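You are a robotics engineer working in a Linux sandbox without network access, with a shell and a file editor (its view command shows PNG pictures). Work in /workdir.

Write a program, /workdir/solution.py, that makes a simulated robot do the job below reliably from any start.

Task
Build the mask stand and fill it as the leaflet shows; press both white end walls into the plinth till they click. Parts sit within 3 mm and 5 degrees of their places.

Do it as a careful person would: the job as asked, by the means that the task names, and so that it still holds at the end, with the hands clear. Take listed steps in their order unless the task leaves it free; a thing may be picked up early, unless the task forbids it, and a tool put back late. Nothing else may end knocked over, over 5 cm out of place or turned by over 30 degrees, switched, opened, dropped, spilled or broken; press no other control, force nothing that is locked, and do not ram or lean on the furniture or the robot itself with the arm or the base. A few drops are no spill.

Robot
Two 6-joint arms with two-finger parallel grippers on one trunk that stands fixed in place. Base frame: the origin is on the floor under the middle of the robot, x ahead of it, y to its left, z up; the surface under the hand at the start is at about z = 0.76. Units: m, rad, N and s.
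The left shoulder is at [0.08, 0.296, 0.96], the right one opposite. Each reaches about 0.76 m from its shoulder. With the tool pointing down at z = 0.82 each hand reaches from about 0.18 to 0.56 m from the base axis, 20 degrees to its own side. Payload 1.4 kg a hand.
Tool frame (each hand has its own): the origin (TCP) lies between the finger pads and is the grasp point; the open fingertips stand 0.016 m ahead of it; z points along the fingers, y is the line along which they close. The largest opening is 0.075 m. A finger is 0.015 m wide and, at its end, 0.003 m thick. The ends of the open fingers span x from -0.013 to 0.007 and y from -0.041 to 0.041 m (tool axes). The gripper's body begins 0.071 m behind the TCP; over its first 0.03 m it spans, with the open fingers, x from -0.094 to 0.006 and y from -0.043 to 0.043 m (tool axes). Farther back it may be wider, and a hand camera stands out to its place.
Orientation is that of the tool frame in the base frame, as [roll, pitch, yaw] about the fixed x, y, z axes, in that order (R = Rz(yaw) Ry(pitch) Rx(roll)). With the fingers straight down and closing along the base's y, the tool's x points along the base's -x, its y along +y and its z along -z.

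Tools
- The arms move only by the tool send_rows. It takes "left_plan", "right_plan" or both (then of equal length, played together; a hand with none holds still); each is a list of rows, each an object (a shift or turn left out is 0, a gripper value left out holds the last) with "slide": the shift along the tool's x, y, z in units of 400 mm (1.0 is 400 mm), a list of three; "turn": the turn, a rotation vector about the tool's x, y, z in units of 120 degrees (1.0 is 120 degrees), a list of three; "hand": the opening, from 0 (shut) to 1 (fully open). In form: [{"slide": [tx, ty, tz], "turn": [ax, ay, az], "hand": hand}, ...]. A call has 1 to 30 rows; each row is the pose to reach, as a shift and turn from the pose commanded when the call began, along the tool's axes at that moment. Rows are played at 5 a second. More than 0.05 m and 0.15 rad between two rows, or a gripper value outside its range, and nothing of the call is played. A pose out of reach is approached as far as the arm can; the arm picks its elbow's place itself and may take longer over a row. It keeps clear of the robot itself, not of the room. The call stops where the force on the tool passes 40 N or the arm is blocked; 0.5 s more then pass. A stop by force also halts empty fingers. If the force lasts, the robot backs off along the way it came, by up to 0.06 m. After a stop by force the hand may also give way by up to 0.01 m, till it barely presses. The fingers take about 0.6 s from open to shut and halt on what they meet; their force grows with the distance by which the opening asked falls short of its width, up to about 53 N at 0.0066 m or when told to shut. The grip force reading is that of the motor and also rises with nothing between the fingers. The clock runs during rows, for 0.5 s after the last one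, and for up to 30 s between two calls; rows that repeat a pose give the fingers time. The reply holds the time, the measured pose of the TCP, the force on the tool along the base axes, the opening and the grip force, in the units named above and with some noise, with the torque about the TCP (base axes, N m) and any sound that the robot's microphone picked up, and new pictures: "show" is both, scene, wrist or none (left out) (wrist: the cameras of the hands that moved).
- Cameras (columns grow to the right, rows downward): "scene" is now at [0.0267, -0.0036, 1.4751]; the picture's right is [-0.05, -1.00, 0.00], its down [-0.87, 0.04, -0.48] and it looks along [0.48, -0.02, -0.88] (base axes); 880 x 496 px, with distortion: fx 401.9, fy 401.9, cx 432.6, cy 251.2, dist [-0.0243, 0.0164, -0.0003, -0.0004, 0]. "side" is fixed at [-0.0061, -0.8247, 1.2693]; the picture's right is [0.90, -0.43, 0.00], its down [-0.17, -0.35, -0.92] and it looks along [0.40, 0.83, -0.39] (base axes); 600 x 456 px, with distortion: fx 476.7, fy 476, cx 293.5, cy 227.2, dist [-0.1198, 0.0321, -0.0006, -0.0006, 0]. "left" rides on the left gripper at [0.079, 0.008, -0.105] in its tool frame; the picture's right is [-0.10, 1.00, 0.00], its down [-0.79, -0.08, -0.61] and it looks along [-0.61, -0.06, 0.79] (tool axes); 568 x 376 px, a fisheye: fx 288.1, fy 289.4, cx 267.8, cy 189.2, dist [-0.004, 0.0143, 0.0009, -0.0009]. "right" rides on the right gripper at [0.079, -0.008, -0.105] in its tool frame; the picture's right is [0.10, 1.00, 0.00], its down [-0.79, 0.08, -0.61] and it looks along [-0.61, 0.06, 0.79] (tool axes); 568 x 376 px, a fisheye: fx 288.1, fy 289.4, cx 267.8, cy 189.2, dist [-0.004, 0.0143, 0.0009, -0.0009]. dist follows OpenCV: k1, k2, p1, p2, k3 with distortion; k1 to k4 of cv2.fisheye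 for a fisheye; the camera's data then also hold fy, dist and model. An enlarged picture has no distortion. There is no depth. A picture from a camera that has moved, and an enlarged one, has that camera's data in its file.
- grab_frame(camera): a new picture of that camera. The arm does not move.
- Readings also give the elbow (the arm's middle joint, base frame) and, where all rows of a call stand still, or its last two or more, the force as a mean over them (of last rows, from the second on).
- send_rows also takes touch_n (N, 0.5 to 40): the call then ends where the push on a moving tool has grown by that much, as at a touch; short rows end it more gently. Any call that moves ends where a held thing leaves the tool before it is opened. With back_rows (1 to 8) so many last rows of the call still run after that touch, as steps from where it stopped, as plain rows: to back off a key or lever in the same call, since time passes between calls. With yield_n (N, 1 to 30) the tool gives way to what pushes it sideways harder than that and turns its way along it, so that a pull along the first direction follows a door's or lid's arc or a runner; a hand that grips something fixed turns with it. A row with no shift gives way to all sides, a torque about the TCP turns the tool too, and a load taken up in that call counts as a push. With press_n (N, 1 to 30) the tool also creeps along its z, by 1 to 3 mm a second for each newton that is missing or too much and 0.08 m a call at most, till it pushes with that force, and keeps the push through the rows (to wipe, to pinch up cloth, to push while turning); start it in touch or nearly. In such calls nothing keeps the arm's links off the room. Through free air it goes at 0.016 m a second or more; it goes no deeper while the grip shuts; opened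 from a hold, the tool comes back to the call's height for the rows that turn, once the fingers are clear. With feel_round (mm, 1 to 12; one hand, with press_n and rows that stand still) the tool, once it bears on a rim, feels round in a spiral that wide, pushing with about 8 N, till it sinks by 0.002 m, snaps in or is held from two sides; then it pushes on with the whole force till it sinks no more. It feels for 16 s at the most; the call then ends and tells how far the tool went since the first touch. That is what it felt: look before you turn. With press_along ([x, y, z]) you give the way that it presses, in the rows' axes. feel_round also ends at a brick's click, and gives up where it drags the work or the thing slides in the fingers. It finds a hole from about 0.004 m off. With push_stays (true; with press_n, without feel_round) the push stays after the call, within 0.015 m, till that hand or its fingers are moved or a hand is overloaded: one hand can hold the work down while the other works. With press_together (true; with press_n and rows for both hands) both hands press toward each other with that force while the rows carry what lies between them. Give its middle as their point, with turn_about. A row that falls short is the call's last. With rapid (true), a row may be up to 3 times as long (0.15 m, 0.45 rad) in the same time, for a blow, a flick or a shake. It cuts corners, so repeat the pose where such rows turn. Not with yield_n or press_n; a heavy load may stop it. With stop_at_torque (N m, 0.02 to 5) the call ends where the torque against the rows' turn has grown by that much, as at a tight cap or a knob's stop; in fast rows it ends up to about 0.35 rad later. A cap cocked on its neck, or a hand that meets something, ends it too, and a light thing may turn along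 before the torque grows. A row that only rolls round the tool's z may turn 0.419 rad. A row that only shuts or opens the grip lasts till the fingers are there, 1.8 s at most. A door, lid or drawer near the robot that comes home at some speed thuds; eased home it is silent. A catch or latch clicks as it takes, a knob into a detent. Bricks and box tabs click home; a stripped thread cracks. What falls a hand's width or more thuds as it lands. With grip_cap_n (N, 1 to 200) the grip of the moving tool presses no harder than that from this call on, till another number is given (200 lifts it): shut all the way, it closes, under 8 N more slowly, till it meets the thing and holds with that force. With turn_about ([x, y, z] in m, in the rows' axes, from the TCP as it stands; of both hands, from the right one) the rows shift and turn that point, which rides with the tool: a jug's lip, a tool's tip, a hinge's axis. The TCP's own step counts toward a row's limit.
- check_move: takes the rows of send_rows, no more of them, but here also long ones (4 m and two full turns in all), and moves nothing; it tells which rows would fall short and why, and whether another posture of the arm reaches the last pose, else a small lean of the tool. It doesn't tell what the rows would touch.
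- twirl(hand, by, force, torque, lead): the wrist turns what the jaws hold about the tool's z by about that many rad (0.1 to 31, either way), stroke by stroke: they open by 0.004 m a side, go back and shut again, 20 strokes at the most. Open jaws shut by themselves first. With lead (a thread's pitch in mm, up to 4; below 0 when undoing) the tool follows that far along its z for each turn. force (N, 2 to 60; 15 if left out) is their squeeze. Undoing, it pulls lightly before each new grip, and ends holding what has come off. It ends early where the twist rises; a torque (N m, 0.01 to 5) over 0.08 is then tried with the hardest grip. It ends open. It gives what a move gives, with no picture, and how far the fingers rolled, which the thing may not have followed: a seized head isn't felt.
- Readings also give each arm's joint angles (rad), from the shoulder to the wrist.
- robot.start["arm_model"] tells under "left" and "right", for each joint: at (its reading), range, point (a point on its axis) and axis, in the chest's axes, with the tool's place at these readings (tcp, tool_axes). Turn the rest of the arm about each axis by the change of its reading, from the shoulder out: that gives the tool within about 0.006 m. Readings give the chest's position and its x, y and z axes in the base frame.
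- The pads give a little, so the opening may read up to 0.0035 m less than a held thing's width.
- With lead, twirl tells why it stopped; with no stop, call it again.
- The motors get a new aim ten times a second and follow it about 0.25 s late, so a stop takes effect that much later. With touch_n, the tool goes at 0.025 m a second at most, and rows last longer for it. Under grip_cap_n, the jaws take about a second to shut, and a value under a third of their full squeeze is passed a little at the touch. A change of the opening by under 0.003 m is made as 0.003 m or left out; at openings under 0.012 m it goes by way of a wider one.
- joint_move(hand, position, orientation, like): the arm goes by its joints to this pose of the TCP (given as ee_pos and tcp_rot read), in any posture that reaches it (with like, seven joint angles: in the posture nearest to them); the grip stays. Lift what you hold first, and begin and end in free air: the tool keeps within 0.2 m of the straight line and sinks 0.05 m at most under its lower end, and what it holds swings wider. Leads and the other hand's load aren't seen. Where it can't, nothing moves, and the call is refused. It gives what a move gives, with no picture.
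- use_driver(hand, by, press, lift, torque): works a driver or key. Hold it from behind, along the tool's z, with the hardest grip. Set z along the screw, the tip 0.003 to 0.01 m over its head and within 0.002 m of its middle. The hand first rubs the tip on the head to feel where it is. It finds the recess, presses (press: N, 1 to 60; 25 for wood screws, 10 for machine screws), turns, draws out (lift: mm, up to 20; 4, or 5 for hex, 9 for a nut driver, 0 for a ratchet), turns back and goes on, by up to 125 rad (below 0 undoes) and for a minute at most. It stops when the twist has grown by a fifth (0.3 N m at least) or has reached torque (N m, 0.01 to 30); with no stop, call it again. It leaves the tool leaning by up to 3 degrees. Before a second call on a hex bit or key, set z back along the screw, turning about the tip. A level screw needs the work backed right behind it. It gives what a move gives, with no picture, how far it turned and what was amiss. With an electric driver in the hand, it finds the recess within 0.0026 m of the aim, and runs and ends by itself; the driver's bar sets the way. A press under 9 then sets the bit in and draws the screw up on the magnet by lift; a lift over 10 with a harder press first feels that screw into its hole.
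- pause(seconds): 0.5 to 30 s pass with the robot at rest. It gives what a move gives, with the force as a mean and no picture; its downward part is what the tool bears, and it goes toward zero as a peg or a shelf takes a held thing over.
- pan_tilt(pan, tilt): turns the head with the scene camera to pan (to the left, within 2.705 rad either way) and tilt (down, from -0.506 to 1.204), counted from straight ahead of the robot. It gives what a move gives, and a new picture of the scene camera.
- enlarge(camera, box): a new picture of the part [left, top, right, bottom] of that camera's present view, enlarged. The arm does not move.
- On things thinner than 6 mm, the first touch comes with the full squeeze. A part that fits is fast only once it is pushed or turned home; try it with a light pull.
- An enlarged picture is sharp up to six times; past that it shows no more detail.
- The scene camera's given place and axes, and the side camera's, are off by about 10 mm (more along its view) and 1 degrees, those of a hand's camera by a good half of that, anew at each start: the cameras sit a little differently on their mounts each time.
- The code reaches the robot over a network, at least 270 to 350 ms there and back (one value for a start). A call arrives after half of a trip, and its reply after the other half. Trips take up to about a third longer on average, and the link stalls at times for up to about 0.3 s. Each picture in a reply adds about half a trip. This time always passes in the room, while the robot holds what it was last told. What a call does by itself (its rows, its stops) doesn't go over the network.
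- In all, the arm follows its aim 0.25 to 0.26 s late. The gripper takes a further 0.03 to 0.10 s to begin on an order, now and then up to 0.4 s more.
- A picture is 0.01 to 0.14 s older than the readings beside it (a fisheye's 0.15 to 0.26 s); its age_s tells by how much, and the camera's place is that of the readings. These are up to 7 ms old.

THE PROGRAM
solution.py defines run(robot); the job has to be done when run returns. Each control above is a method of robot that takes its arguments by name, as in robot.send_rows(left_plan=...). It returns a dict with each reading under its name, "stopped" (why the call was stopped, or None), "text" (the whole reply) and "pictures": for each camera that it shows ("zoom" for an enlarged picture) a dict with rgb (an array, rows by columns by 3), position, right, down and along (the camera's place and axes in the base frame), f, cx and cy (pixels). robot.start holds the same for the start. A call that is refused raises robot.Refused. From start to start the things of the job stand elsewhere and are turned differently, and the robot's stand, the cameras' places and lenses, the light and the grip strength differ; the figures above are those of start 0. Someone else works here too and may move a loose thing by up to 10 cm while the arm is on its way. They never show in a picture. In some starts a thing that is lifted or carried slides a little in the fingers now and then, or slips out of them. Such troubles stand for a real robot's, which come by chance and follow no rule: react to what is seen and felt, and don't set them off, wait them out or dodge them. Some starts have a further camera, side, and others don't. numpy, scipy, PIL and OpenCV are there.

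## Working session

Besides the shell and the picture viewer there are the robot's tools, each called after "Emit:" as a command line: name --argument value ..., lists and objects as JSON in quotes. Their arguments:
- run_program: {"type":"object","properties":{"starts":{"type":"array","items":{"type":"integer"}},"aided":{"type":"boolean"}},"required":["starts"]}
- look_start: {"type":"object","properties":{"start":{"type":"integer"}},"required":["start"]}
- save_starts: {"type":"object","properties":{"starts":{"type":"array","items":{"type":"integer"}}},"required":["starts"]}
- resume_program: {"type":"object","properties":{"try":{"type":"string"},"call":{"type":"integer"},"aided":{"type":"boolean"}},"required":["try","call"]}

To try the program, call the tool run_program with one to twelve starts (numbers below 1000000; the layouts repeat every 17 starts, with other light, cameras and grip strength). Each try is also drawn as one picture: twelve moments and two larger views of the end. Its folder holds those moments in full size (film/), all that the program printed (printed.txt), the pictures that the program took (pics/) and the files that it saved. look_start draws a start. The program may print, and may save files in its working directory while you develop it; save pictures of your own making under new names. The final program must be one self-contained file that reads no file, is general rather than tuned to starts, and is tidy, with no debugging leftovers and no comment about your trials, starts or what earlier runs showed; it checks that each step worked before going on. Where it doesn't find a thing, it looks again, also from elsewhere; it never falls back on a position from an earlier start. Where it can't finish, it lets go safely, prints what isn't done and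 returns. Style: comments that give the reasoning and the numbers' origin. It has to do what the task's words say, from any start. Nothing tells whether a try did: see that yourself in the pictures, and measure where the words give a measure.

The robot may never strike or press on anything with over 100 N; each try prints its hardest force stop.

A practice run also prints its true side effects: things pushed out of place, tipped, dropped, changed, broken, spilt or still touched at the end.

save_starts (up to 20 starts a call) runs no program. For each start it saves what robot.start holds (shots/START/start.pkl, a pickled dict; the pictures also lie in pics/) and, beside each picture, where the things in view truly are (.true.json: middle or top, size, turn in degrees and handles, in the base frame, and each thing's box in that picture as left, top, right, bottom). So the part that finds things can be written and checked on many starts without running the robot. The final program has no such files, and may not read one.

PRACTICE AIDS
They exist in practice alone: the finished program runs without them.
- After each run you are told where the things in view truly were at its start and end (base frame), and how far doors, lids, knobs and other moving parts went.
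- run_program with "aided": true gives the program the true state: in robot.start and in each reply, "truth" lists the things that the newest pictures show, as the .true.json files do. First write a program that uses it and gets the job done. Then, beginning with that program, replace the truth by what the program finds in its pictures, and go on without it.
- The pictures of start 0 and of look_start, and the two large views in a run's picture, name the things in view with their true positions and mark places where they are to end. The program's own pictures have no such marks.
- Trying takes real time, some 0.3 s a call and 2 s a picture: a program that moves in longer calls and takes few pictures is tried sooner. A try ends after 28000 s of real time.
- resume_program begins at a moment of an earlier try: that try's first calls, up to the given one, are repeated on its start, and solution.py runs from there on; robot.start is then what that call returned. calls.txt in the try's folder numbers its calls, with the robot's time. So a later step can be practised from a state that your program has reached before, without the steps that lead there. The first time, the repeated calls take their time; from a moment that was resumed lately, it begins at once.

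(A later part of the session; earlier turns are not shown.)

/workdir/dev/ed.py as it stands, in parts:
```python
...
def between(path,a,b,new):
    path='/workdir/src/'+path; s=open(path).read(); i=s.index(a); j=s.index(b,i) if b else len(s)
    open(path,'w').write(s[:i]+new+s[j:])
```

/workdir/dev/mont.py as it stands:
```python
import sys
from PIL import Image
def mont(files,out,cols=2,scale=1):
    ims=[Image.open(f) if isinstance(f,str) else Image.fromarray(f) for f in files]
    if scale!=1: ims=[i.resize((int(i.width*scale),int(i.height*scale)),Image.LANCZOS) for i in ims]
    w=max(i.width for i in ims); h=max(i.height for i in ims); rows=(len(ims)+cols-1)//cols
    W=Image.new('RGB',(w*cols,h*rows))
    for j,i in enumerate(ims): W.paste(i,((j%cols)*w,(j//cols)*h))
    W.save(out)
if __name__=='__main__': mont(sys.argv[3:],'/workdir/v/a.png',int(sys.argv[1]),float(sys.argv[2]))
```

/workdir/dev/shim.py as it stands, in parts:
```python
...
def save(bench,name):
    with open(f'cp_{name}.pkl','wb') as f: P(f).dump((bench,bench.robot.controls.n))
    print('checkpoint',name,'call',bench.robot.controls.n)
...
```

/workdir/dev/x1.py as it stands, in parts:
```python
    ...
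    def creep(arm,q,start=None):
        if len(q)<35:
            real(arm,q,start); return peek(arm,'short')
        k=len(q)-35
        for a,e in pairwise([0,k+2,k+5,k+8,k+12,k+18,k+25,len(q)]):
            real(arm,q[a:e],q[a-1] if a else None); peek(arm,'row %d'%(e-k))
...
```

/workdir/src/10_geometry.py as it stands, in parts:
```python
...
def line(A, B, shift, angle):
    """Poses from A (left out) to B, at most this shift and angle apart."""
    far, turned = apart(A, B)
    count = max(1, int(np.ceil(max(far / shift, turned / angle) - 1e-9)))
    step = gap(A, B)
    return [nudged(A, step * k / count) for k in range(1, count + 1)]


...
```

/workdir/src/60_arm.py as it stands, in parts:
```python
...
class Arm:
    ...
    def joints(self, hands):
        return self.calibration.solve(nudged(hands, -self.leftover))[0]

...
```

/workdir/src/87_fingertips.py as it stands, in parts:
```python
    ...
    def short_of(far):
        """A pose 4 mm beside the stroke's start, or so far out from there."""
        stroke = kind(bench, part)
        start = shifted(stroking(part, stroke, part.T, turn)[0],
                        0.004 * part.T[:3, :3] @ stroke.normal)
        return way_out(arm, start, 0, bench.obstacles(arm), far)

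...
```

```bash
cd /workdir; W=700 dev/ev.sh 057_start1715 057_start1749 | cut -c1-700 | head -70; sed -n 1,243p src/60_arm.py
```

```text
--- 057_start1715

 87 [36] stopped in row 3 (left hand): the force on the tool passed its limit at 40 N (the readings are from after the stop) # 0 [(84, [0.711, 0.131, 0.781])] 
 128 [55] stopped in row 10 (left hand): the force on the tool passed its limit at 40 N (the readings are from after the stop) # 1 [(90, [0.713, 0.131, 0.776])] 
 165 trouble no hand can get at the lying yellow bundle # 2 [(90, [0.713, 0.131, 0.776])]
--- 057_start1749

 87 [37] stopped in row 5 (left hand): the force on the tool passed its limit at 40 N (the readings are from after the stop) # 0 [(79, [0.71, 0.131, 0.784])] 
 127 [64] stopped in row 3 (left hand): the force on the tool passed its limit at 40 N (the readings are from after the stop) # 1 [(90, [0.712, 0.13, 0.776])] 
 173 trouble no hand can get at the lying yellow bundle # 2 [(90, [0.712, 0.13, 0.776])]


# ---------------------------------------------------------------- the arms

class Trouble(Exception):
    """A step did not work out."""


class Listener:
    """The robot's controls, with an ear for the walls' catches: each takes
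    with a snap and springs with a pop."""

    def __init__(self, robot):
        self.controls, self.start = robot, robot.start
        self.sounds = []  # those since the list was last cleared
        self.latched = 0  # how many catches hold

    def call(self, control, **arguments):
        try:
            reply = getattr(self.controls, control)(**arguments)
        except self.controls.Refused as refusal:
            raise Trouble(f"{control} was refused ({refusal})") from refusal
        for sound in re.findall("snap|pop", " ".join(re.findall("heard: (.*)", reply["text"]))):
            self.sounds.append(sound)
            self.latched = np.clip(self.latched + (1 if sound == "snap" else -1), 0, 2)
        return reply


class Calibration:
    """Where the hand truly is, given its readings.

    The readings err by millimetres and degrees. The hand's camera shows the
    true pose; a shift of the base, offsets of the joints and a shift of the
    tool are fitted to all that it has shown.
    """

    SPREAD = np.r_[np.array([12, 12, 3]) * MM, np.array([0.3, 0.3, 1]) * DEG,
                   np.array([1, 1, 1, 2, 2, 3]) * DEG,
                   np.ones(3) * 2 * MM, np.ones(3) * 1.5 * DEG]
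    NOISE = np.r_[np.ones(3) * 1.5 * MM, np.ones(3) * 0.35 * DEG]

    def __init__(self, chain):
        self.chain = chain
        self.held, self.pull = np.diag(self.SPREAD ** -2), np.zeros(18)
        self.base, self.offsets, self.tool = np.eye(4), np.zeros(6), np.eye(4)

    def hands(self, q):
        return self.base @ self.chain.forward(q + self.offsets) @ self.tool

    def solve(self, hands):
        """As Chain.solve, for true poses of the hand."""
        q, links = self.chain.solve(inverse(self.base) @ hands
                                    @ inverse(self.tool))
        return q - self.offsets, apply(self.base, links)

    def slopes(self, q):
        T = self.chain.forward(q)[0]
        base = np.eye(6)
        base[:3, 3:] = np.cross(T[:3, 3], np.eye(3))
        return np.c_[base, self.chain.jacobian(q), np.kron(np.eye(2), T[:3, :3])]

    def learn(self, q, hand):
        A = self.slopes(q) / self.NOISE[:, None]
        known = np.linalg.solve(self.held, self.pull)
        miss = gap(self.hands(q)[0], hand) / self.NOISE
        self.held += A.T @ A
        self.pull += A.T @ (miss + A @ known)
        base, self.offsets, tool = np.linalg.solve(self.held, self.pull).reshape(3, 6)
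        self.base, self.tool = nudged(np.eye(4), base), nudged(np.eye(4), tool)

    def doubt(self, q):
        """How many millimetres and degrees the estimate may be off."""
        A = self.slopes(q)
        spread = np.sqrt(np.diag(A @ np.linalg.solve(self.held, A.T))
                         + self.NOISE ** 2)
        return spread[:3].max() / MM, spread[3:].max() / DEG


class Arm:
    """One arm, moved by true poses of its hand."""

    # Friction lets each joint rest this far (rad) either side of its aim. A
    # tremor of twice that, fading out, leaves the tool within half a
    # millimetre. Shoulder and elbow swing against each other to keep it small.
    TREMOR = np.array([4.5, 12, -10.5, 13, 9, 8]) * 1e-3
    FADE = np.linspace(2.4, 0.8, 10)
    STIFFNESS = np.array([80.0, 80, 80, 10, 10, 10])  # N m per rad
    WIDEST = 75 * MM

    def __init__(self, robot, side):
        self.robot, self.side = robot, side
        start = robot.start
        chest = pose(np.array(start["chest axes"]).T, start["chest position"])
        self.chain = Chain(start["arm_model"][side], chest)
        self.calibration = Calibration(self.chain)
        self.note(start)
        self.given_mount = inverse(self.read) @ camera_pose(start["pictures"][side])
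        self.mount, self.mount_match = self.given_mount, 0.0
        self.camera = Body(side + " camera")
        self.order = self.read      # the pose last commanded
        self.adrift = True          # ... which is only a guess at times
        self.sag = np.zeros(6)      # aim less reading of the joints, at rest
        self.leftover = np.zeros(6)  # what the calibration misses just here
        self.load = self.grip = None  # the held part, and the hand in its frame
        self.width = 0.0            # of the part, between the fingers
        self.play_room = 0.0        # how far each finger may open from it

    def note(self, reply):
        self.reply = reply
        angles = Rotation.from_euler("xyz", reply[self.side + "_tcp_rot"])
        self.read = pose(angles.as_matrix(), reply[self.side + "_ee_pos"])
        self.q = self.chain.solve(self.read)[0][0]
        self.opening = reply[self.side + "_gripper_width"]

    @property
    def hand(self):
        return nudged(self.calibration.hands(self.q)[0], self.leftover)

    def holds(self):
        """Whether the fingers stand as far apart as the load is wide there.
        The pads give by up to 3.5 mm."""
        return max(self.width - 5 * MM, 0.4 * MM) < self.opening < self.width + 4 * MM

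    def saw_hand_at(self, hand, surely):
        if surely:
            self.calibration.learn(self.q, hand)
        self.leftover = gap(self.calibration.hands(self.q)[0], hand)

    def joints(self, hands):
        return self.calibration.solve(nudged(hands, -self.leftover))[0]

    def spare(self, hands):
        return self.chain.spare(self.joints(hands))

    def bend(self, force, point):
        """How far each joint, and with them a point that rides with the hand,
        yields to a force on that point. To push with a force, the joints'
        aims have to lead by just as much."""
        q = self.q + self.calibration.offsets
        J, tool = self.chain.jacobian(q), self.calibration.base @ self.chain.forward(q)[0]
        J = J[:3] + np.cross(J[3:].T, point - tool[:3, 3]).T
        turns = force @ J / self.STIFFNESS
        return turns, turns @ J.T

    def boxes(self, hands, opening, as_read=False):
        """The arm from the middle of its upper link on, at each pose of the
        hand: where it truly is, or else where its readings put it."""
        hands = np.reshape(hands, (-1, 4, 4))
        q, links = self.calibration.solve(hands)
        if as_read:
            hands = self.chain.forward(q)
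            links = self.chain.solve(hands)[1]
        elbow, wrist, cross = links.transpose(1, 0, 2)
        hinge = unit(np.cross(Z, cross - self.chain.points[0]))
        # The wrist's link runs 0.0735 m down and 0.04 m back to the crossing;
        # the sideways hinge's motor sticks out 0.1 m ahead of that.
        outward = rotated(unit(wrist - cross), hinge,
                          np.array(90 * DEG + np.arctan2(0.04, 0.0735)))
        links = (((self.chain.shoulder + elbow) / 2, elbow, 0.04),
                 (elbow, wrist, 0.036), (wrist, cross, 0.04),
                 (cross, cross + 0.07 * outward, 0.034))
        sets = [Boxes.riding(hands, hand_boxes(opening))]
        for start, end, half in links:
            along = unit(end - start)
            axes = np.stack([along, hinge, np.cross(along, hinge)], 2)
            halves = np.full(start.shape, half)
            halves[:, 0] = np.linalg.norm(end - start, axis=1) / 2 + 0.8 * half
            sets.append(Boxes((start + end)[:, None] / 2, axes[:, None],
                              halves[:, None]))
        return Boxes.join(sets)

    def gap_to(self, hands, other, there, opening):
        """The least gap to the other arm with its hand there. The robot's own
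        guard goes by the readings, and stops the arms where these boxes
        overlap by about 10 mm; so that gap counts too."""
        return min(self.boxes(hands, opening, as_read).clearance(
            other.boxes(there, opening, as_read)).min() + 0.01 * as_read
            for as_read in (False, True))

    def play(self, aims, opening=None, **options):
        """Send rows of joint aims."""
        low, high = self.chain.limits.T
        orders = []
        for T in self.chain.forward(np.clip(aims, low + 0.004, high - 0.004)):
            orders += line(([self.order] + orders)[-1], T, 0.048, 0.145)
        for first in range(0, len(orders), 30):
            rows = []
            for T in orders[first:first + 30]:
                step = inverse(self.order) @ T
                rows.append({"slide": (step[:3, 3] / 0.4).tolist(),
                             "turn": (turn_vector(step) / (120 * DEG)).tolist()})
                if opening is not None:
                    rows[-1]["hand"] = float(np.clip(opening / self.WIDEST, 0, 1))
            self.note(self.robot.call("send_rows", **{self.side + "_plan": rows}, **options))
            self.order = T
            if self.load:
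                self.load.T = self.hand @ inverse(self.grip)
            if self.reply["stopped"] or "out of reach" in self.reply["text"]:
                self.order, self.adrift = self.read, True
                raise Trouble(f"the {self.side} arm was stopped: "
                              f"{self.reply['stopped'] or 'out of reach'}")

    def regain(self):
        """Make the commanded pose known again, by an order in the base frame.
        That is refused next to the other arm; the guess has to do there."""
        q = np.clip(self.q + self.sag, *(self.chain.limits + [0.02, -0.02]).T)
        T = self.chain.forward(q)[0]
        angles = Rotation.from_matrix(T[:3, :3]).as_euler("xyz")
        with suppress(Trouble):
            self.note(self.robot.call(
                "joint_move", hand=self.side, position=T[:3, 3].tolist(),
                orientation=angles.tolist(), like=np.insert(q, 2, 0).tolist()))
            self.adrift = bool(self.reply["stopped"])
            self.order = self.read if self.adrift else T

    def follow(self, q, tremor=0.0, free=True, **options):
        """Go through joint angles, trembling on the way if asked, and settle
        at the last. If that is in free air, the sag is noted."""
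        sizes = np.r_[np.full(len(q), tremor), self.FADE, 0]
        sizes *= (-1) ** np.arange(len(sizes))[::-1]
        q = np.vstack([q] + [q[-1]] * (len(self.FADE) + 1))
        self.play(q + self.sag + np.outer(sizes, self.TREMOR), **options)
        if free:
            self.sag += 0.45 * np.clip(q[-1] - self.q, -0.02, 0.02)

    def creep(self, q, start=None):
        """Go through joint angles with no tremor, which would shake what the
        hand touches. Instead, each moving joint's aim leads by its friction.
        A hand that is pushing starts from its aim, not from where it is."""
        way = np.vstack([self.q if start is None else start, q, q[-1], q[-1]])
        lead = np.clip((way[3:] - way[:-3]) / 0.004, -1, 1) * abs(self.TREMOR)
        self.play(np.vstack([q + lead, q[-1] + lead[-1]]) + self.sag)

    def glide(self, goal, pace=0.012, **options):
        """Move the hand along a straight line, so many metres to a row."""
        hands = line(self.hand, goal, pace, pace * 4)
        if self.spare(hands).min() < -0.01:
            raise Trouble(f"the {self.side} arm can't reach that far")
        self.follow(self.joints(hands), **options)

    def set_opening(self, opening, **options):
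        aim = self.chain.solve(self.order)[0]
        self.play(np.repeat(aim, 3, 0), opening, **options)
```

```bash
cd /workdir; sed -n 55,100p runs/057_start1715/log.txt | cut -c1-330; ls runs/057_start1715 runs/057_start1715/film | head -60; cat dev/x2.py
```

```text
17 r f q [-0.72  0.02  1.71  1.14  0.9  -1.31] move [-1364   -52  -216   519  -684 -1325] err [ 0  3 -5  4  4  2] sag [ 0  0 -3  0 -1  0] [-0.2 -0.7 0.1 | 0.0 0.3 -0.2] 
checkpoint 018 call 18
== t=87
lying [  3.49 124.89 -10.07   4.4  -25.11 -11.19] [0.93 0.   0.36]
stroker left 4.0 [ 0.6  -0.37 -0.71] [ 0.35  0.92 -0.18] slope 31
20 l f q [ 0.18  1.06  0.94  0.38  1.29 -1.63] move [ 959 1133 -871 -677  460 -147] err [ 1 -1 15 -8  2 -1] sag [ -1   1 -10   6  -2   0] [-1.7 0.2 -4.2 | 0.2 0.3 0.0] 
22 l 483 0.91 0 0.18417 1.05589 0.93575 0.37536 1.28546 -1.62873 0.36582 0.73796 0.56710 0.71876 0.90918 -0.15311 -0.38724 0.18680 -0.19894 0.65725 -0.72694 0.85643
  [22] look l d[-0.1 7.7 -3.0 | -0.4 1.8 -1.1] all:483/0.91 yellowb:382/0.89 views 202/0.81 281/0.98  0.4s
lying [  4.14 -25.49 -10.93   4.25 124.51 -10.88] [ 0.93 -0.    0.38]
stroker left 3.4 [ 0.6  -0.37 -0.71] [ 0.35  0.92 -0.18] slope 30
23 l f q [ 0.22  1.23  0.67  0.41  1.33 -1.59] move [  40  172 -256   39   47   39] err [-3  1 -5 -3 -7 -2] sag [ 0  1 -8  7  2  0] [1.5 0.7 2.0 | -0.3 -0.4 -0.2] 
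25 l 415 0.92 0 0.22046 1.22859 0.67482 0.41186 1.32528 -1.59144 0.35947 0.71349 0.60143 0.74264 0.91489 -0.14257 -0.37768 0.16283 -0.18372 0.68601 -0.70402 0.84373
  [25] look l d[-2.6 -1.3 -0.5 | 0.2 0.1 -0.1] all:415/0.92 yellowb:338/0.91 views 162/0.92 253/0.92  0.3s
start [-1.07 -0.85  1.62] [0.93 0.02 0.38]
stroker left 3.4 [ 0.6  -0.37 -0.71] [ 0.35  0.92 -0.18] slope 30
26 l f q [ 0.22  1.25  0.66  0.43  1.33 -1.59] move [ -1  16 -28  16   4   2] err [-1  7  8 -2  1 -2] sag [  1  -3 -12   8   1   1] [-1.8 1.4 -8.1 | 0.3 0.7 0.0] 
28 l 383 0.94 0 0.21882 1.25151 0.65565 0.42558 1.33029 -1.59142 0.35170 0.72316 0.59443 0.74113 0.91717 -0.13911 -0.37342 0.16660 -0.18735 0.67653 -0.71218 0.83392
  [28] look l d[-0.6 1.5 -0.2 | -0.3 -0.2 0.0] all:383/0.94 yellowb:310/0.92 views 146/0.89 237/0.97  0.3s
start [-2.7   3.   -8.12] [0.93 0.02 0.38]
stroker left 3.6 [ 0.6  -0.37 -0.71] [ 0.35  0.92 -0.18] slope 30
29 l f q [ 0.22  1.25  0.6   0.47  1.34 -1.59] move [  5  10 -47  28   4   0] err [ 1 -8 -9 12  2 -1] sag [ 0  1 -8  2  0  1] [0.1 -0.5 6.8 | 0.1 -0.3 -0.0] 
31 l 419 0.93 0 0.22459 1.25404 0.59992 0.46588 1.33677 -1.59171 0.35429 0.71551 0.60211 0.74282 0.91824 -0.14434 -0.36877 0.16443 -0.17695 0.68353 -0.70815 0.84883
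  [31] look l d[-1.3 1.4 -0.0 | 0.3 0.1 0.1] all:419/0.93 yellowb:346/0.91 views 170/0.92 249/0.94  0.4s
start [ 1.65 -1.04  9.42] [0.93 0.02 0.37]
32 l c q [ 0.23  1.34  0.49  0.47  1.34 -1.59] move [   4  123 -170   45   -2    7] err [ -3 -36  62 -46   1  -8] sag [ 0  1 -8  2  0  1] [2.0 2.1 6.6 | 0.1 -1.3 -0.1] 
start0 [2.22 2.08 6.38] 0.49242617447967185
start1 [-1.16  2.86 -1.98] 0.508777572074326
35 l 326 0.97 0 0.22504 1.34335 0.50878 0.46590 1.33559 -1.59232 0.35656 0.71046 0.60673 0.74333 0.91314 -0.12765 -0.38715 0.16450 -0.19761 0.69207 -0.69426 0.82706
  [35] look l d[-5.7 1.8 0.2 | -1.4 -0.3 0.0] all:326/0.97 yellowb:264/0.96 views 116/0.95 210/0.98  0.3s
start2 [-7.88  4.56  0.2 ] [0.94 0.02 0.35]
  [36] stopped in row 3 (left hand): the force on the tool passed its limit at 40 N (the readings are from after the stop); the commanded pose is now the measured one
36 l c q [ 0.23  1.37  0.53  0.39  1.35 -1.62] move [   9  123 -257  147   19   -5] err [  -8  -96  280 -219   -6  -22] sag [ 0  1 -8  2  0  1] [3.5 4.1 -14.4 | 0.1 -2.3 -0.6] 
trouble the left arm was stopped: stopped in row 3 (left hand): the force on the tool passed its limit at 40 N (the readings are from after the stop); the commanded pose is now the measured one
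# 0 [(84, [0.711, 0.131, 0.781])]
checkpoint 041 call 41
== t=128
lying [  3.57 -25.11 -10.91   3.77 124.89 -10.91] [ 0.94 -0.    0.35]
stroker left 5.0 [ 0.63 -0.39 -0.67] [ 0.36  0.91 -0.19] slope 34
43 l f q [ 0.21  1.07  0.92  0.29  1.31 -1.59] move [ -19 -299  428 -131  -41   28] err [ 0 10 -5  1  0 -1] sag [ 0 -4 -5  2  0  2] [0.2 -0.0 -4.3 | 0.1 0.3 -0.0] 
45 l 468 0.81 0 0.20602 1.07170 0.92249 0.28711 1.30942 -1.59328 0.36874 0.68622 0.62700 0.72968 0.90953 -0.12718 -0.39570 0.17285 -0.19180 0.71619 -0.67103 0.86614
  [45] look l d[0.3 -1.3 1.3 | -0.0 -0.2 -0.4] all:468/0.81 yellowb:367/0.76 views 190/0.61 278/0.95  0.8s
lying [ -1.33 -25.17  -8.96   0.1  124.77 -12.87] [ 0.98 -0.    0.2 ]
stroker left 12.8 [ 0.63 -0.39 -0.67] [ 0.36  0.91 -0.19] slope 43
46 l f q [ 0.21  1.28  0.67  0.31  1.32 -1.58] move [   6  214 -240   21    9   10] err [ 0 -5 -8  5 -2  2] sag [ 0 -1 -2 -1  1  1] [1.3 -0.7 6.3 | -0.2 -0.4 -0.0] 
48 l 335 0.92 0 0.21214 1.28035 0.67382 0.31388 1.31645 -1.58139 0.37737 0.63027 0.67850 0.74644 0.91002 -0.11659 -0.39783 0.16528 -0.17163 0.76758 -0.61755 0.83167
  [48] look l d[-6.2 -0.5 4.7 | -0.2 -3.8 -0.1] all:335/0.92 yellowb:259/0.90 views 105/0.93 230/0.91  0.3s
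runs/057_start1715:
calls.txt
cp_018.pkl
cp_041.pkl
cp_060.pkl
film
film.png
log.txt
looks.txt
o010.jpg
o015.jpg
o022.jpg
o025.jpg
o028.jpg
o031.jpg
o035.jpg
o045.jpg
o048.jpg
o051.jpg
o054.jpg
o065.jpg
o068.jpg
o071.jpg
pics
printed.txt
solution.py
trace.txt

runs/057_start1715/film:
00_0s.png
01_15s.png
02_58s.png
03_67s.png
04_85s.png
05_104s.png
06_118s.png
07_136s.png
08_154s.png
09_163s.png
10_187s.png
11_199s.png
import sys; sys.path.insert(0,'/workdir/dev')
import shim; from shim import *
def run(robot):
    brief(); rec=Rec(robot); b=Bench(rec); get_ready(b); attempt(b,survey)
    def tr(p):
        return [(t['tilt'],t['centre']) for t in rec.truth or [] if t['name'].startswith(p.name.split()[0]) and 'bundle' in t['name']]
    for p in b.bundles:
        for k in range(3):
            if p.T is None or p.T[2,2]>.7: break
            save(b,'%03d'%rec.n); print('== t=%.0f'%rec.last['time']); attempt(b,make_stroke,p); b.board_view(); print('#',k,tr(p))
```

```bash
cd /workdir; cat src/35_parts.py; cat src/20_kinematics.py; cat dev/t71.py | head -50; python3 dev/mont.py 2 0.8 runs/057_start1715/o010.jpg runs/057_start1715/o031.jpg runs/057_start1715/o035.jpg runs/057_start1715/film/05_104s.png
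```

```text
def bundle_shape(long, high):
    """A bundle has a 32 mm paper band round its middle, and white hems that
    take up 7.5 % of its faces along the top and the foot."""
    prints = []
    for side in (-1, 1):
        prints.append([(-13, 16 * side, high), (13, 16 * side, high), Z])
        for x in (-16, 16):
            prints.append([(x, 16 * side, 4), (x, 16 * side, high - 4), X * x / 16])
            prints += [[(x, 18 * side, z), (x, (long / 2 - 4) * side, z), X * x / 16]
                       for z in (0.075 * high, 0.925 * high)]
    return Shape([block(32, long, 0, high)], radius=2, prints=prints)


# The parts, measured by fitting these models to close-ups. Each stands on its
# origin, with its thickness along x and its length along y.
SLOT_Y, SLOT_FLOOR, PLINTH_TOP = 98, 8, 22
GROOVE_X = 47
PLINTH = Shape([block(128, 232, 0, PLINTH_TOP)],
               [block(113, 15, SLOT_FLOOR, PLINTH_TOP, y=y)
                for y in (-SLOT_Y, SLOT_Y)])
WALL = Shape([block(14, 112, 0, 130)],
             [block(4, 5.2, 14, 130, x, y)
              for x in (-5, 5) for y in (-GROOVE_X, 0, GROOVE_X)]
             + [block(14, 13.2, 120, 130)])
RAIL = Shape([block(12, 236, 0, 44)],
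             [block(12, 15.2, 0, 11, y=y) for y in (-SLOT_Y, SLOT_Y)])
PANELS = {colour: Shape([block(4, 189, 0, high)])
          for colour, high in (("blue", 70), ("orange", 58), ("green", 46))}
BUNDLES = {"blue": bundle_shape(175, 92), "yellow": bundle_shape(150, 85)}
# The parts board has its origin in the middle of its top. Its wooden blocks
# are the panels' rack and the holders for the walls and the rail.
BOARD_THICK = 10.5
BOARD = Shape([block(310, 680, -BOARD_THICK, 0)])
BLOCKS = Shape(
    [(x0, x1, y - 8, y + 8, 0, 16) for y in (175, 300)
     for x0, x1 in ((-134, -117.5), (-112.5, -62.5), (-57.5, -7.5), (-2.5, 14))]
    + [(-75, -45, y0, y1, 0, 16) for y0, y1 in ((-182.5, -166.5), (-267.5, -197.5))]
    + [block(14, 16, 0, 16, x, y) for x in (88.5, 115.5) for y in (-160, -260)],
    radius=1)
TABLE_Z, TABLE_EDGE = 0.76, 0.15
BOARD_Z = TABLE_Z + BOARD_THICK * MM
# The outline of the fully open fingers, as the hand's own camera shows it.
FINGERS = Wire([[(x, side * (37.5 + y), z) for x, y, z in points]
                for side in (-1, 1) for points in (
                    ((7, 1.8, 15.2), (7, 6.4, -11.3), (6, 19, -41)),
                    ((6.1, -0.7, 16.2), (-3.8, -0.9, 15.8), (-13, -0.6, 6.8)))])
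# The leaflet leans back on an easel; its origin is at its foot.
LEAFLET = Shape([(0, 3, -210, 210, 0, 297)])
LEAFLET_LEAN = 24.4 * DEG


# ------------------------------------------------------------- kinematics

class Chain:
    """The joints of one arm, as robot.start["arm_model"] gives them.

    A swivel carries three parallel hinges (shoulder, elbow, wrist), then come
    a sideways hinge and the roll, whose axes cross. So the joint angles of a
    tool pose follow in closed form, for many poses at once.
    """

    USED = [0, 1, 3, 4, 5, 6]  # the model's third joint is a locked dummy

    def __init__(self, model, chest):
        self.rest = np.array(model["at"])[self.USED]
        self.limits = np.array(model["range"])[self.USED]
        self.points = apply(chest, np.array(model["point"])[self.USED])
        self.axes = unit(np.array(model["axis"])[self.USED] @ chest[:3, :3].T)
        axes = Rotation.from_matrix(np.array(model["tool_axes"]).T)
        self.tool = chest @ pose(axes.as_matrix(), model["tcp"])
        self.shoulder = self.points[1]
        roll, axis = self.points[5], self.axes[5]
        self.cross = roll + axis * ((self.points[4] - roll) @ axis)
        self.cross_in_tool = apply(inverse(self.tool), self.cross)

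    def forward(self, q):
        """The tool's pose for each row of joint angles."""
        T = self.tool
        turns = (np.reshape(q, (-1, 6)) - self.rest).T
        for point, axis, angle in zip(self.points[::-1], self.axes[::-1],
                                      turns[::-1]):
            step = np.tile(np.eye(4), (len(angle), 1, 1))
            step[:, :3, :3] = Rotation.from_rotvec(np.outer(angle, axis)).as_matrix()
            step[:, :3, 3] = point - step[:, :3, :3] @ point
            T = step @ T
        return T

    def jacobian(self, q):
        """How the tool is nudged by a turn of each joint."""
        here, *there = self.forward(q + 1e-4 * np.eye(7, 6, -1))
        return np.array([gap(here, T) for T in there]).T / 1e-4

    def solve(self, poses):
        """Joint angles, and the places of elbow, wrist and axis crossing."""
        T = np.asarray(poses).reshape(-1, 4, 4)
        swivel, hinge = self.axes[0], self.axes[1]
        base, shoulder, elbow, wrist = self.points[:4]
        level = np.array([1.0, 1.0, 0.0])
        cross = T[:, :3, 3] + T[:, :3, :3] @ self.cross_in_tool
        q0 = angle_about(swivel, (self.cross - base) * level,
                         (cross - base) * level)
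        # Everything else is worked out with the swivel turned back.
        ahead = rotated(T[:, :3, 2], swivel, -q0)
        side = rotated(T[:, :3, 0], swivel, -q0)
        aim = base + rotated(cross - base, swivel, -q0)
        pitch = angle_about(hinge, np.cross(hinge, self.tool[:3, 2]),
                            np.cross(hinge, ahead))
        aim = aim - rotated(self.cross - wrist, hinge, pitch) - shoulder
        upper, fore = elbow - shoulder, wrist - elbow
        a, b = np.linalg.norm(upper), np.linalg.norm(fore)
        cosine = (np.sum(aim ** 2, 1) - a * a - b * b) / (2 * a * b)
        bend = angle_about(hinge, upper, fore)
        q2 = np.sign(bend) * np.arccos(np.clip(cosine, -1, 1)) - bend
        q1 = angle_about(hinge, upper + rotated(fore, hinge, q2), aim)
        q3 = wrapped(pitch - q1 - q2)
        sideways = rotated(self.axes[4], hinge, pitch)
        q4 = angle_about(sideways, rotated(self.tool[:3, 2], hinge, pitch),
                         ahead)
        rolled = rotated(rotated(self.tool[:3, 0], hinge, pitch), sideways, q4)
        q5 = angle_about(ahead * np.sign(self.axes[5] @ self.tool[:3, 2]),
                         rolled, side)
        signs = np.r_[1, np.sign(self.axes[1:4] @ hinge), 1, 1]
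        q = self.rest + np.stack([q0, q1, q2, q3, q4, q5], 1) * signs
        q[:, 5] = wrapped(q[:, 5])
        links = [shoulder + rotated(upper, hinge, q1), shoulder + aim]
        links = [base + rotated(p - base, swivel, q0) for p in links]
        return q, np.stack(links + [cross], 1)

    def spare(self, q):
        """The least distance (rad) to a joint's limit; below 0 out of reach.
        A nearly straight elbow follows badly, so that counts as a limit too."""
        slack = np.minimum(q - self.limits[:, 0], self.limits[:, 1] - q)
        return np.minimum(slack.min(1), q[:, 2] - 0.45)
"""all tip_up strokes of recent runs: slope, spot, overhang, outcome"""
import glob,re,sys,numpy as np
num=lambda l:[float(x) for x in re.findall(r'-?\d[\d.]*',l)]
rows=[]
for d in sorted(glob.glob('/workdir/runs/0[4-9]*')):
    try: L=open(d+'/log.txt').read().split('\n')
    except: continue
    n=int(d.split('start')[1]); cur=None; out=[]
    for l in L:
        if l.startswith('stroker'):
            if cur is None or 'end' in cur: 
                if cur: cur['next']='lying'; out.append(cur)
                cur={}
            cur['arm']=l.split()[1][0]; cur['slope']=num(l)[-1]; cur['rise']=rise
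        elif l.startswith('lying'): rise=num(l)[-1]
        elif cur is not None and l.startswith('end '): cur['end']=num(l)
        elif cur is not None and l.startswith('short'): cur.setdefault('short',[]).append(num(l))
        elif cur is not None and l.startswith('plan') and 'end' in cur: cur['next']='ok'; out.append(cur); cur=None
    for c in out:
        if 'short' in c:
            s=c['short'][-1]; f=c['short'][0]
            print(d[-12:].strip('s/'),'L%d'%(n%17),c['arm'],'rise %.2f slope %2.0f'%(c['rise'],c['slope']),'first %.0f'%f[0],'over %.1f %.1f mid %.1f'%(s[1],s[4],(s[1]+s[4])/2),'tip',np.round(s[7:]),c['next'])
        elif n%17!=15 and np.linalg.norm(c['end'])>25: print(d[-12:].strip('s/'),'L%d'%(n%17),c['arm'],'rise %.2f slope %2.0f'%(c['rise'],c['slope']),'SLIP')
```

View /workdir/v/a.png

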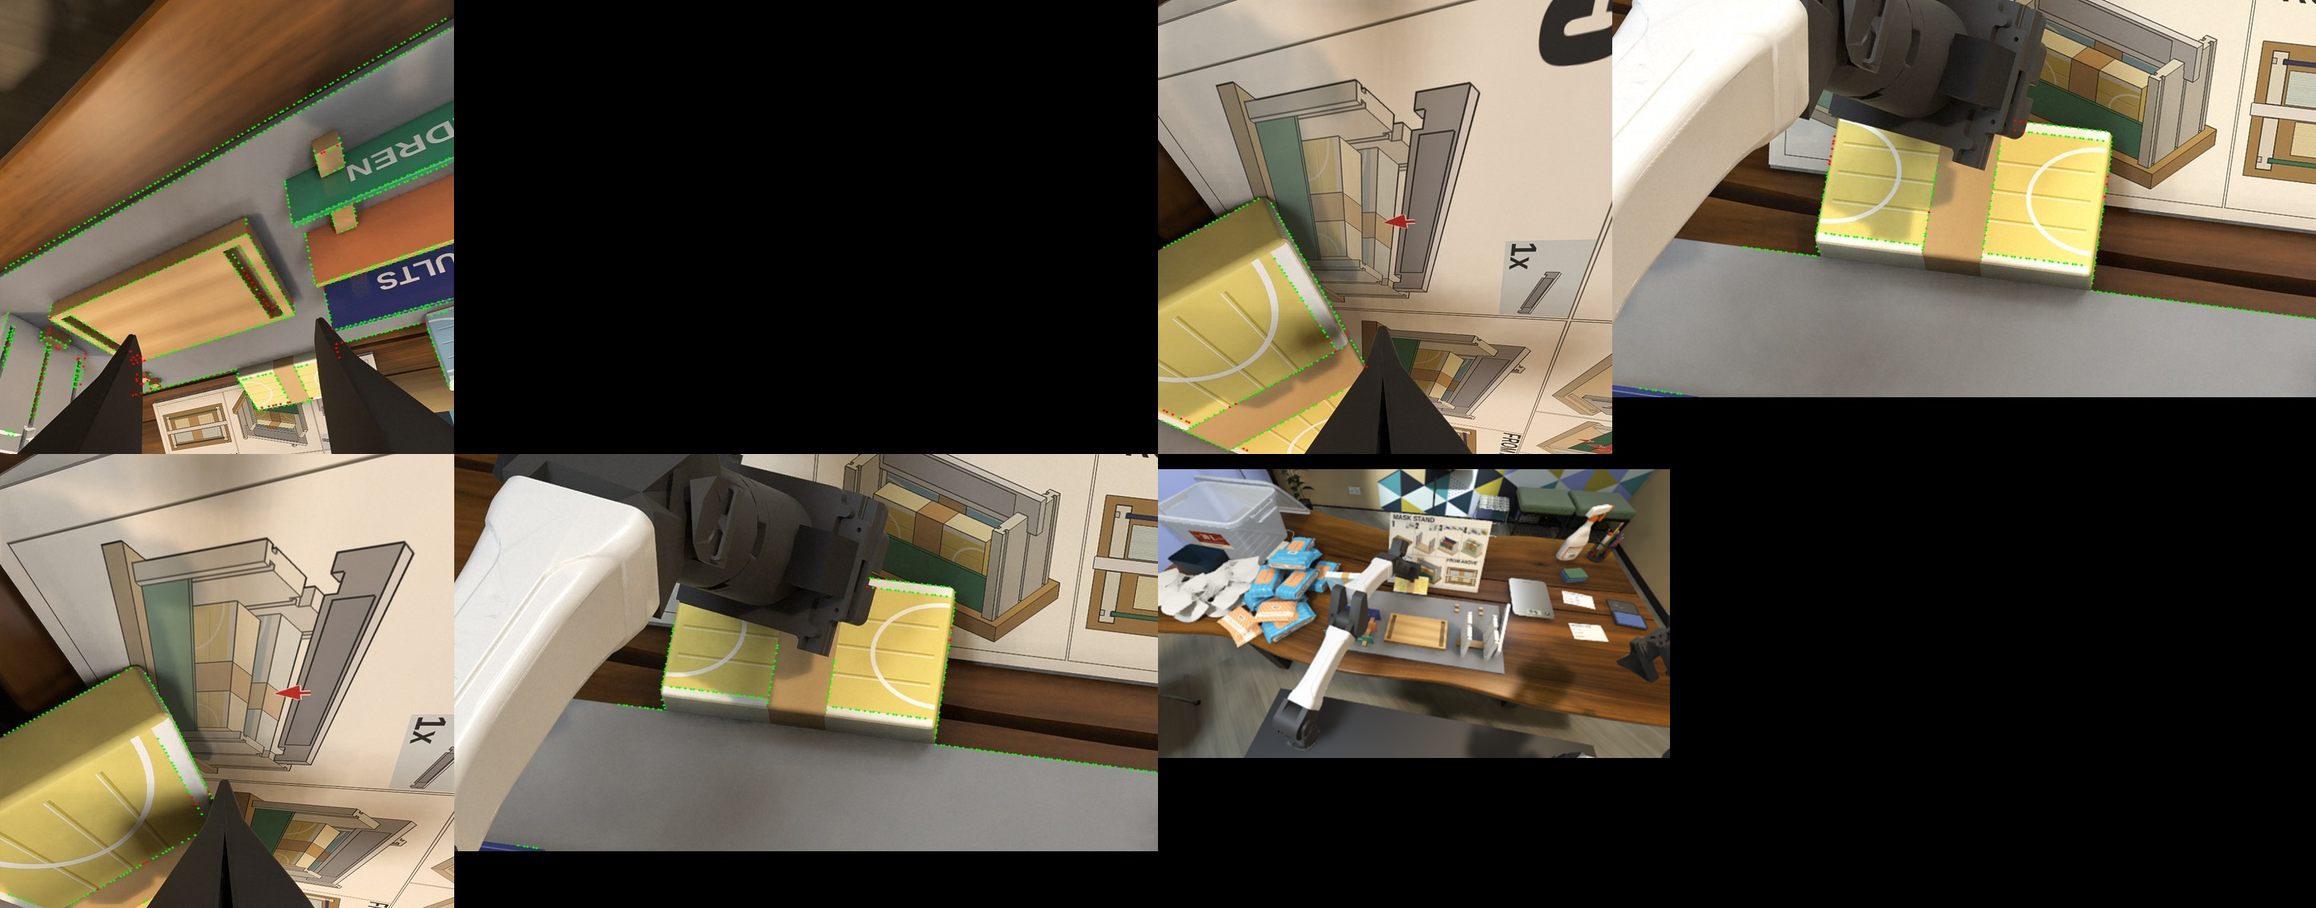

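```bash
cd /workdir/dev; python3 - <<'E'
from ed import *
between('87_fingertips.py', "    # With the elbow nearly straight, the hand may stop well short at first.\n", "    stroke = kind(bench, part)\n    hands = np.vstack", "    arm.creep(arm.joints(line(arm.hand, short_of(0), 0.002, 0.01)))\n")
E
grep -n -A6 "if apart(arm.hand, short_of(0.015))" ../src/87_fingertips.py; cat ed.py; python3 t71.py | grep -E "L15|L12"; for d in ../runs/0[45]*; do n=${d##*start}; if [ $((n%17)) = 15 ]; then echo "$d: $(grep -E '^stroker|^end|^short' $d/log.txt 2>/dev/null | sed -E 's/stroker (l|r)[a-z]* [^ ]* .*slope/\1/; s/short ([-0-9.]*).*/s\1/' | tr '\n' ' ' | cut -c1-200)"; fi; done; grep -n "def awkwardness" -A32 ../src/80_grips.py
```

```text
314:        if apart(arm.hand, short_of(0.015))[0] < allowed * MM:
315-            break
316-    arm.creep(arm.joints(line(arm.hand, short_of(0), 0.002, 0.01)))
317-    stroke = kind(bench, part)
318-    hands = np.vstack([stroking(part, stroke, T, turn) for T in stroke.poses])
319-    q = arm.joints(hands) + arm.bend(stroke.forces, apply(arm.hand, TIP))[0]
320-    arm.creep(q)
def sub(path, old, new, count=1):
    path='/workdir/src/'+path; s=open(path).read()
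    assert old in s, (path, old[:60])
    open(path,'w').write(s.replace(old,new,count))
def between(path,a,b,new):
    path='/workdir/src/'+path; s=open(path).read(); i=s.index(a); j=s.index(b,i) if b else len(s)
    open(path,'w').write(s[:i]+new+s[j:])
041_start83 L15 l rise 0.23 slope -0 first 10 over 9.6 13.9 mid 11.8 tip [-3.  1. 88.] lying
043_start100 L15 l rise 0.35 slope -0 first 18 over 12.8 16.1 mid 14.5 tip [-6. -2. 87.] ok
043_start97 L12 l rise 0.20 slope -1 SLIP
043_start97 L12 l rise 0.01 slope -1 first 18 over 11.9 12.2 mid 12.1 tip [-3. -1. 89.] ok
045_start117 L15 l rise 0.36 slope -0 first 24 over 12.3 13.6 mid 12.9 tip [-14.  -1.  86.] ok
045_start134 L15 l rise 0.36 slope -0 first 13 over 14.2 14.7 mid 14.5 tip [-1. -2. 85.] ok
053_start148 L12 l rise 0.20 slope -1 SLIP
053_start148 L12 l rise 0.00 slope -1 first 21 over 13.2 13.4 mid 13.3 tip [-6. -2. 89.] ok
055_start182 L12 l rise 0.21 slope 23 first 16 over 14.3 19.4 mid 16.8 tip [-5. 41. 88.] lying
055_start182 L12 l rise 0.16 slope 25 SLIP
055_start182 L12 l rise 0.01 slope 33 first 20 over 12.7 19.0 mid 15.9 tip [-6. 40. 89.] lying
055_start182 L12 l rise 0.01 slope 38 first 19 over 11.9 20.7 mid 16.3 tip [-5. 41. 89.] lying
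055_start182 L12 l rise 0.01 slope 44 SLIP
055_start182 L12 l rise 0.01 slope 33 first 20 over 12.6 20.8 mid 16.7 tip [-8. 40. 88.] ok
055_start182 L12 r rise 0.00 slope 43 first 22 over 14.0 21.6 mid 17.8 tip [-11. -39.  87.] lying
055_start182 L12 l rise 0.00 slope 40 first 13 over 13.4 19.9 mid 16.6 tip [ 2. 40. 88.] lying
055_start182 L12 r rise 0.00 slope 42 first 21 over 14.0 24.5 mid 19.3 tip [-11. -42.  88.] lying
055_start182 L12 l rise 0.01 slope 42 first 15 over 12.1 24.6 mid 18.3 tip [-0. 41. 90.] lying
055_start182 L12 l rise 0.01 slope 41 SLIP
055_start182 L12 l rise 0.01 slope 33 SLIP
055_start182 L12 l rise 0.01 slope 32 first 23 over 14.0 19.3 mid 16.6 tip [-11.  37.  88.] lying
055_start182 L12 r rise 0.01 slope 42 SLIP
055_start182 L12 l rise 0.01 slope 33 first 24 over 13.4 19.6 mid 16.5 tip [-11.  37.  88.] lying
055_start182 L12 r rise 0.01 slope 42 SLIP
055_start182 L12 l rise 0.01 slope 33 first 23 over 13.1 19.2 mid 16.1 tip [-11.  38.  89.] lying
055_start182 L12 l rise 0.01 slope 34 first 22 over 13.9 18.2 mid 16.0 tip [-8. 40. 88.] lying
055_start182 L12 l rise 0.01 slope 36 first 17 over 12.8 23.3 mid 18.0 tip [-4. 39. 87.] lying
055_start182 L12 l rise 0.01 slope 41 SLIP
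055_start182 L12 l rise 0.01 slope 31 first 19 over 11.7 21.1 mid 16.4 tip [-4. 39. 90.] lying
055_start182 L12 l rise 0.01 slope 40 first 7 over 21.3 21.7 mid 21.5 tip [  7. -37.  91.] lying
055_start182 L12 l rise 0.01 slope 34 first 17 over 12.4 24.3 mid 18.3 tip [-4. 38. 88.] lying
055_start182 L12 l rise 0.01 slope 33 first 26 over 15.6 16.3 mid 16.0 tip [-15.  37.  88.] ok
57_start1729 L12 l rise 0.21 slope 25 first 17 over 15.0 15.2 mid 15.1 tip [-5. 20. 88.] lying
../runs/040_start66: 
../runs/041_start83: stroker left 8.9 [ 0.64 -0.51 -0.57] [ 0.31  0.86 -0.41] end [ -3.86   1.94 -10.74] s10.2 s5.5 s0.2 stroker left 11.8 [ 0.64 -0.51 -0.57] [ 0.31  0.86 -0.41] end [-23.82   7.88 -48.99] stroker left in
../runs/043_start100: stroker left 5.4 [ 0.5 -0.7 -0.5] [ 0.56  0.71 -0.43] end [ 2.12 -0.64 -2.71] s18.0 s1.3 
../runs/043_start117: stroker left 18.6 [ 0.82  0.06 -0.57] [ 0.07 -1.   -0.  ] end [-34.36  12.47 -70.15] stroker left 17.8 [ 0.71  0.05 -0.71] [ 0.07 -1.   -0.  ] 
../runs/043_start83: stroker left 8.2 [ 0.77  0.03 -0.64] [ 0.04 -1.   -0.  ] end [-30.21   9.66 -60.04] stroker left 17.0 [ 0.71  0.03 -0.71] [ 0.04 -1.   -0.  ] 
../runs/044_start117: 
../runs/044_start134: 
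../runs/045_start117: stroker left 6.8 [ 0.73 -0.22 -0.64] [-0.28 -0.96 -0.  ] end [ 2.46  0.65 -1.37] s23.5 s2.9 s0.5 
../runs/045_start134: stroker left 11.4 [ 0.76  0.06 -0.64] [ 0.08 -1.   -0.  ] end [ 1.74 -1.31 -1.6 ] s12.7 s1.1 
../runs/046_start117: 
../runs/047_start117: 
../runs/048_start117: 
../runs/049_start117: 
../runs/050_start117: 
../runs/053_start151: stroker left 11.3 [ 0.76  0.05 -0.64] [ 0.07 -1.   -0.  ] end [-26.33   8.37 -51.54] stroker left 7.5 [ 0.48 -0.72 -0.5 ] [ 0.58  0.69 -0.43] stroker left 8.5 [ 0.48 -0.72 -0.5 ] [ 0.58  0.69 -0.43] s
../runs/054_start168: 
../runs/054_start185: l 30 l 42 l 15 l 15 l 15 l 15 l 15 
../runs/055_start202: l 30 l 29 l 29 l 29 end [-25.12   8.83 -46.98] l 50 l 49 l 49 l 50 end [-26.62   7.3  -51.56] l 59 l 59 l 59 l 59 end [-26.07   7.07 -51.53] l 59 l 59 l 59 end [-27.2    8.54 -51.06] l 59 l 59 l 59 l 
../runs/056_start202: l 33 l 32 l 32 end [ 2.18  0.24 -2.5 ] s15.3 s3.4 s0.4 
../runs/057_start1715: l 31 l 30 l 30 l 30 l 34 l 43 l 49 l 51 l 57 l 59 l 60 l 61 
../runs/057_start1732: l 32 l 31 l 31 l 48 l 48 l 58 l 63 
../runs/057_start1749: l 32 l 32 l 34 l 34 l 36 l 43 l 44 l 45 l 43 l 50 l 56 
../runs/057_start1766: l 32 l 32 l 34 l 34 l 36 l 54 l 53 l 53 l 56 l 58 l 58 l 60 end [-22.04   5.29 -36.76] 
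../runs/057_start1783: l 32 l 32 l 34 l 34 l 36 l 36 l 46 l 57 l 63 
../runs/057_start1800: l 32 l 34 l 34 l 36 l 36 l 33 l 48 l 51 l 53 
69:def awkwardness(arm, hands, opening, obstacles, least_gap=1.5 * MM, margin=REACH_MARGIN):
70-    """A cost for each pose of the hand, which grows as it nears the arm's
71-    limits or an obstacle, and is infinite where it comes too near."""
72-    spare = arm.spare(hands)
73-    cost = np.full(len(hands), np.inf)
74-    can = np.flatnonzero(spare > margin)
75-    for some in np.array_split(can, len(can) // 200 + 1):
76-        if len(some):
77-            room = arm.boxes(hands[some], opening).clearance(obstacles, 0.02) / MM
78-            tight = np.where(room > 1, 4 / np.maximum(room, 1), 5 - room)
79-            cost[some] = np.where(room * MM > least_gap, 0.07 / spare[some] + tight, np.inf)
80-    return cost
81-
82-
83-def roomiest_opening(hand, width, obstacles, play=0.012):
84-    """The opening at which the fingers keep farthest both from the part
85-    between them and from all round it. (Under 12 mm they open wider first.)"""
86-    plays = np.minimum(np.array([4, 6, 8, 10, 12]) * MM, play)
87-    openings = np.clip(width + 2 * plays, 0.014, Arm.WIDEST)
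88-    rooms = [Boxes.riding(hand, finger_boxes(opening)).clearance(obstacles)[0]
89-             for opening in openings]
90-    return openings[np.argmax(np.minimum(plays, rooms))]
91-
92-
93-def way_out(arm, hand, opening, obstacles, far):
94-    """A pose from which the fingers can come in straight, and to which they
95-    can leave: back along the tool, straight up, or something in between. At
96-    the end of the arm's reach, a shorter way has to do."""
97-    for share in (1, 0.7, 0.45):
98-        ends = [shifted(hand, share * far * unit(up * Z - (1 - up) * hand[:3, 2]))
99-                for up in (0, 0.35, 0.7, 1)]
100-        costs = [awkwardness(arm, np.array(line(hand, end, 0.01, 1)), opening,
101-                             obstacles, -1, 0.04).sum() for end in ends]
```

```bash
cd /workdir; python3 - <<'E'
from PIL import Image
ims=[]
for r,ns in (('1715',('022','031','035')),('1766',None)):
    import glob
    fs=sorted(glob.glob(f'runs/057_start{r}/o0*.jpg'))
    print(fs)
    if ns is None: ns=[f[-7:-4] for f in fs[2:7]][::2]
    for n in ns:
        im=Image.open(f'runs/057_start{r}/o{n}.jpg').crop((0,160,330,500)).resize((561,578),Image.LANCZOS); ims.append(im)
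W=Image.new('RGB',(561*3,578*2))
for i,im in enumerate(ims): W.paste(im,(561*(i%3),578*(i//3)))
W.save('v/a.png')
E
grep -n "def look" -A62 src/70_bench.py
```

```text
['runs/057_start1715/o010.jpg', 'runs/057_start1715/o015.jpg', 'runs/057_start1715/o022.jpg', 'runs/057_start1715/o025.jpg', 'runs/057_start1715/o028.jpg', 'runs/057_start1715/o031.jpg', 'runs/057_start1715/o035.jpg', 'runs/057_start1715/o045.jpg', 'runs/057_start1715/o048.jpg', 'runs/057_start1715/o051.jpg', 'runs/057_start1715/o054.jpg', 'runs/057_start1715/o065.jpg', 'runs/057_start1715/o068.jpg', 'runs/057_start1715/o071.jpg']
['runs/057_start1766/o009.jpg', 'runs/057_start1766/o015.jpg', 'runs/057_start1766/o022.jpg', 'runs/057_start1766/o025.jpg', 'runs/057_start1766/o028.jpg', 'runs/057_start1766/o031.jpg', 'runs/057_start1766/o035.jpg', 'runs/057_start1766/o045.jpg', 'runs/057_start1766/o048.jpg', 'runs/057_start1766/o051.jpg', 'runs/057_start1766/o054.jpg', 'runs/057_start1766/o058.jpg', 'runs/057_start1766/o069.jpg', 'runs/057_start1766/o072.jpg', 'runs/057_start1766/o075.jpg', 'runs/057_start1766/o078.jpg', 'runs/057_start1766/o082.jpg', 'runs/057_start1766/o086.jpg', 'runs/057_start1766/o090.jpg']
274:    def look(self, arm, focus=(), points=None, loose=1):
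275-        """Look with the hand's camera, and with the others at the points
276-        given; update the hand, its load and the things in focus."""
277-        views = [self.hand_view(arm)]
278-        if not self.locate_hand(arm, views[0]):
279-            arm.camera.T = arm.hand @ arm.mount
280-        if points is not None:
281-            views += self.far_views(arm, points) if arm.load else [self.head_view(points)]
282-        free = [view.camera for view in views] + list(focus)
283-        priors = self.camera_priors(views) + [self.prior(thing) for thing in focus]
284-        if arm.load:
285-            self.follow_load(arm, views, loose)
286-            free.append(arm.load)
287-            priors.append(self.load_prior(arm, 1, 1))
288-        fit = Fit(views, self.things, self.things, free, priors)
289-        arm.saw_hand_at(arm.camera.T @ inverse(arm.mount), fit.support()[1] > 0.5)
290-        if arm.load:
291-            arm.grip = inverse(arm.load.T) @ arm.hand
292-        return fit
293-
294-    def confirm(self, arm, part):
295-        """Look at a part from near by. If it isn't there, it has been moved or
296-        mistaken, and has to be searched for anew."""
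297-        expected = part.T
298-        fit = self.look(arm, [part], part.corners)
299-        count, share = fit.support(part, fit.views[0])
300-        if not fit.shows(part) or count > 40 and share < 0.3:
301-            if not self.holder(part) and not self.on_plinth(part):
302-                part.T, part.refuted = None, part.refuted + [expected]
303-            raise Trouble(f"the {part.name} is not where it was")
```

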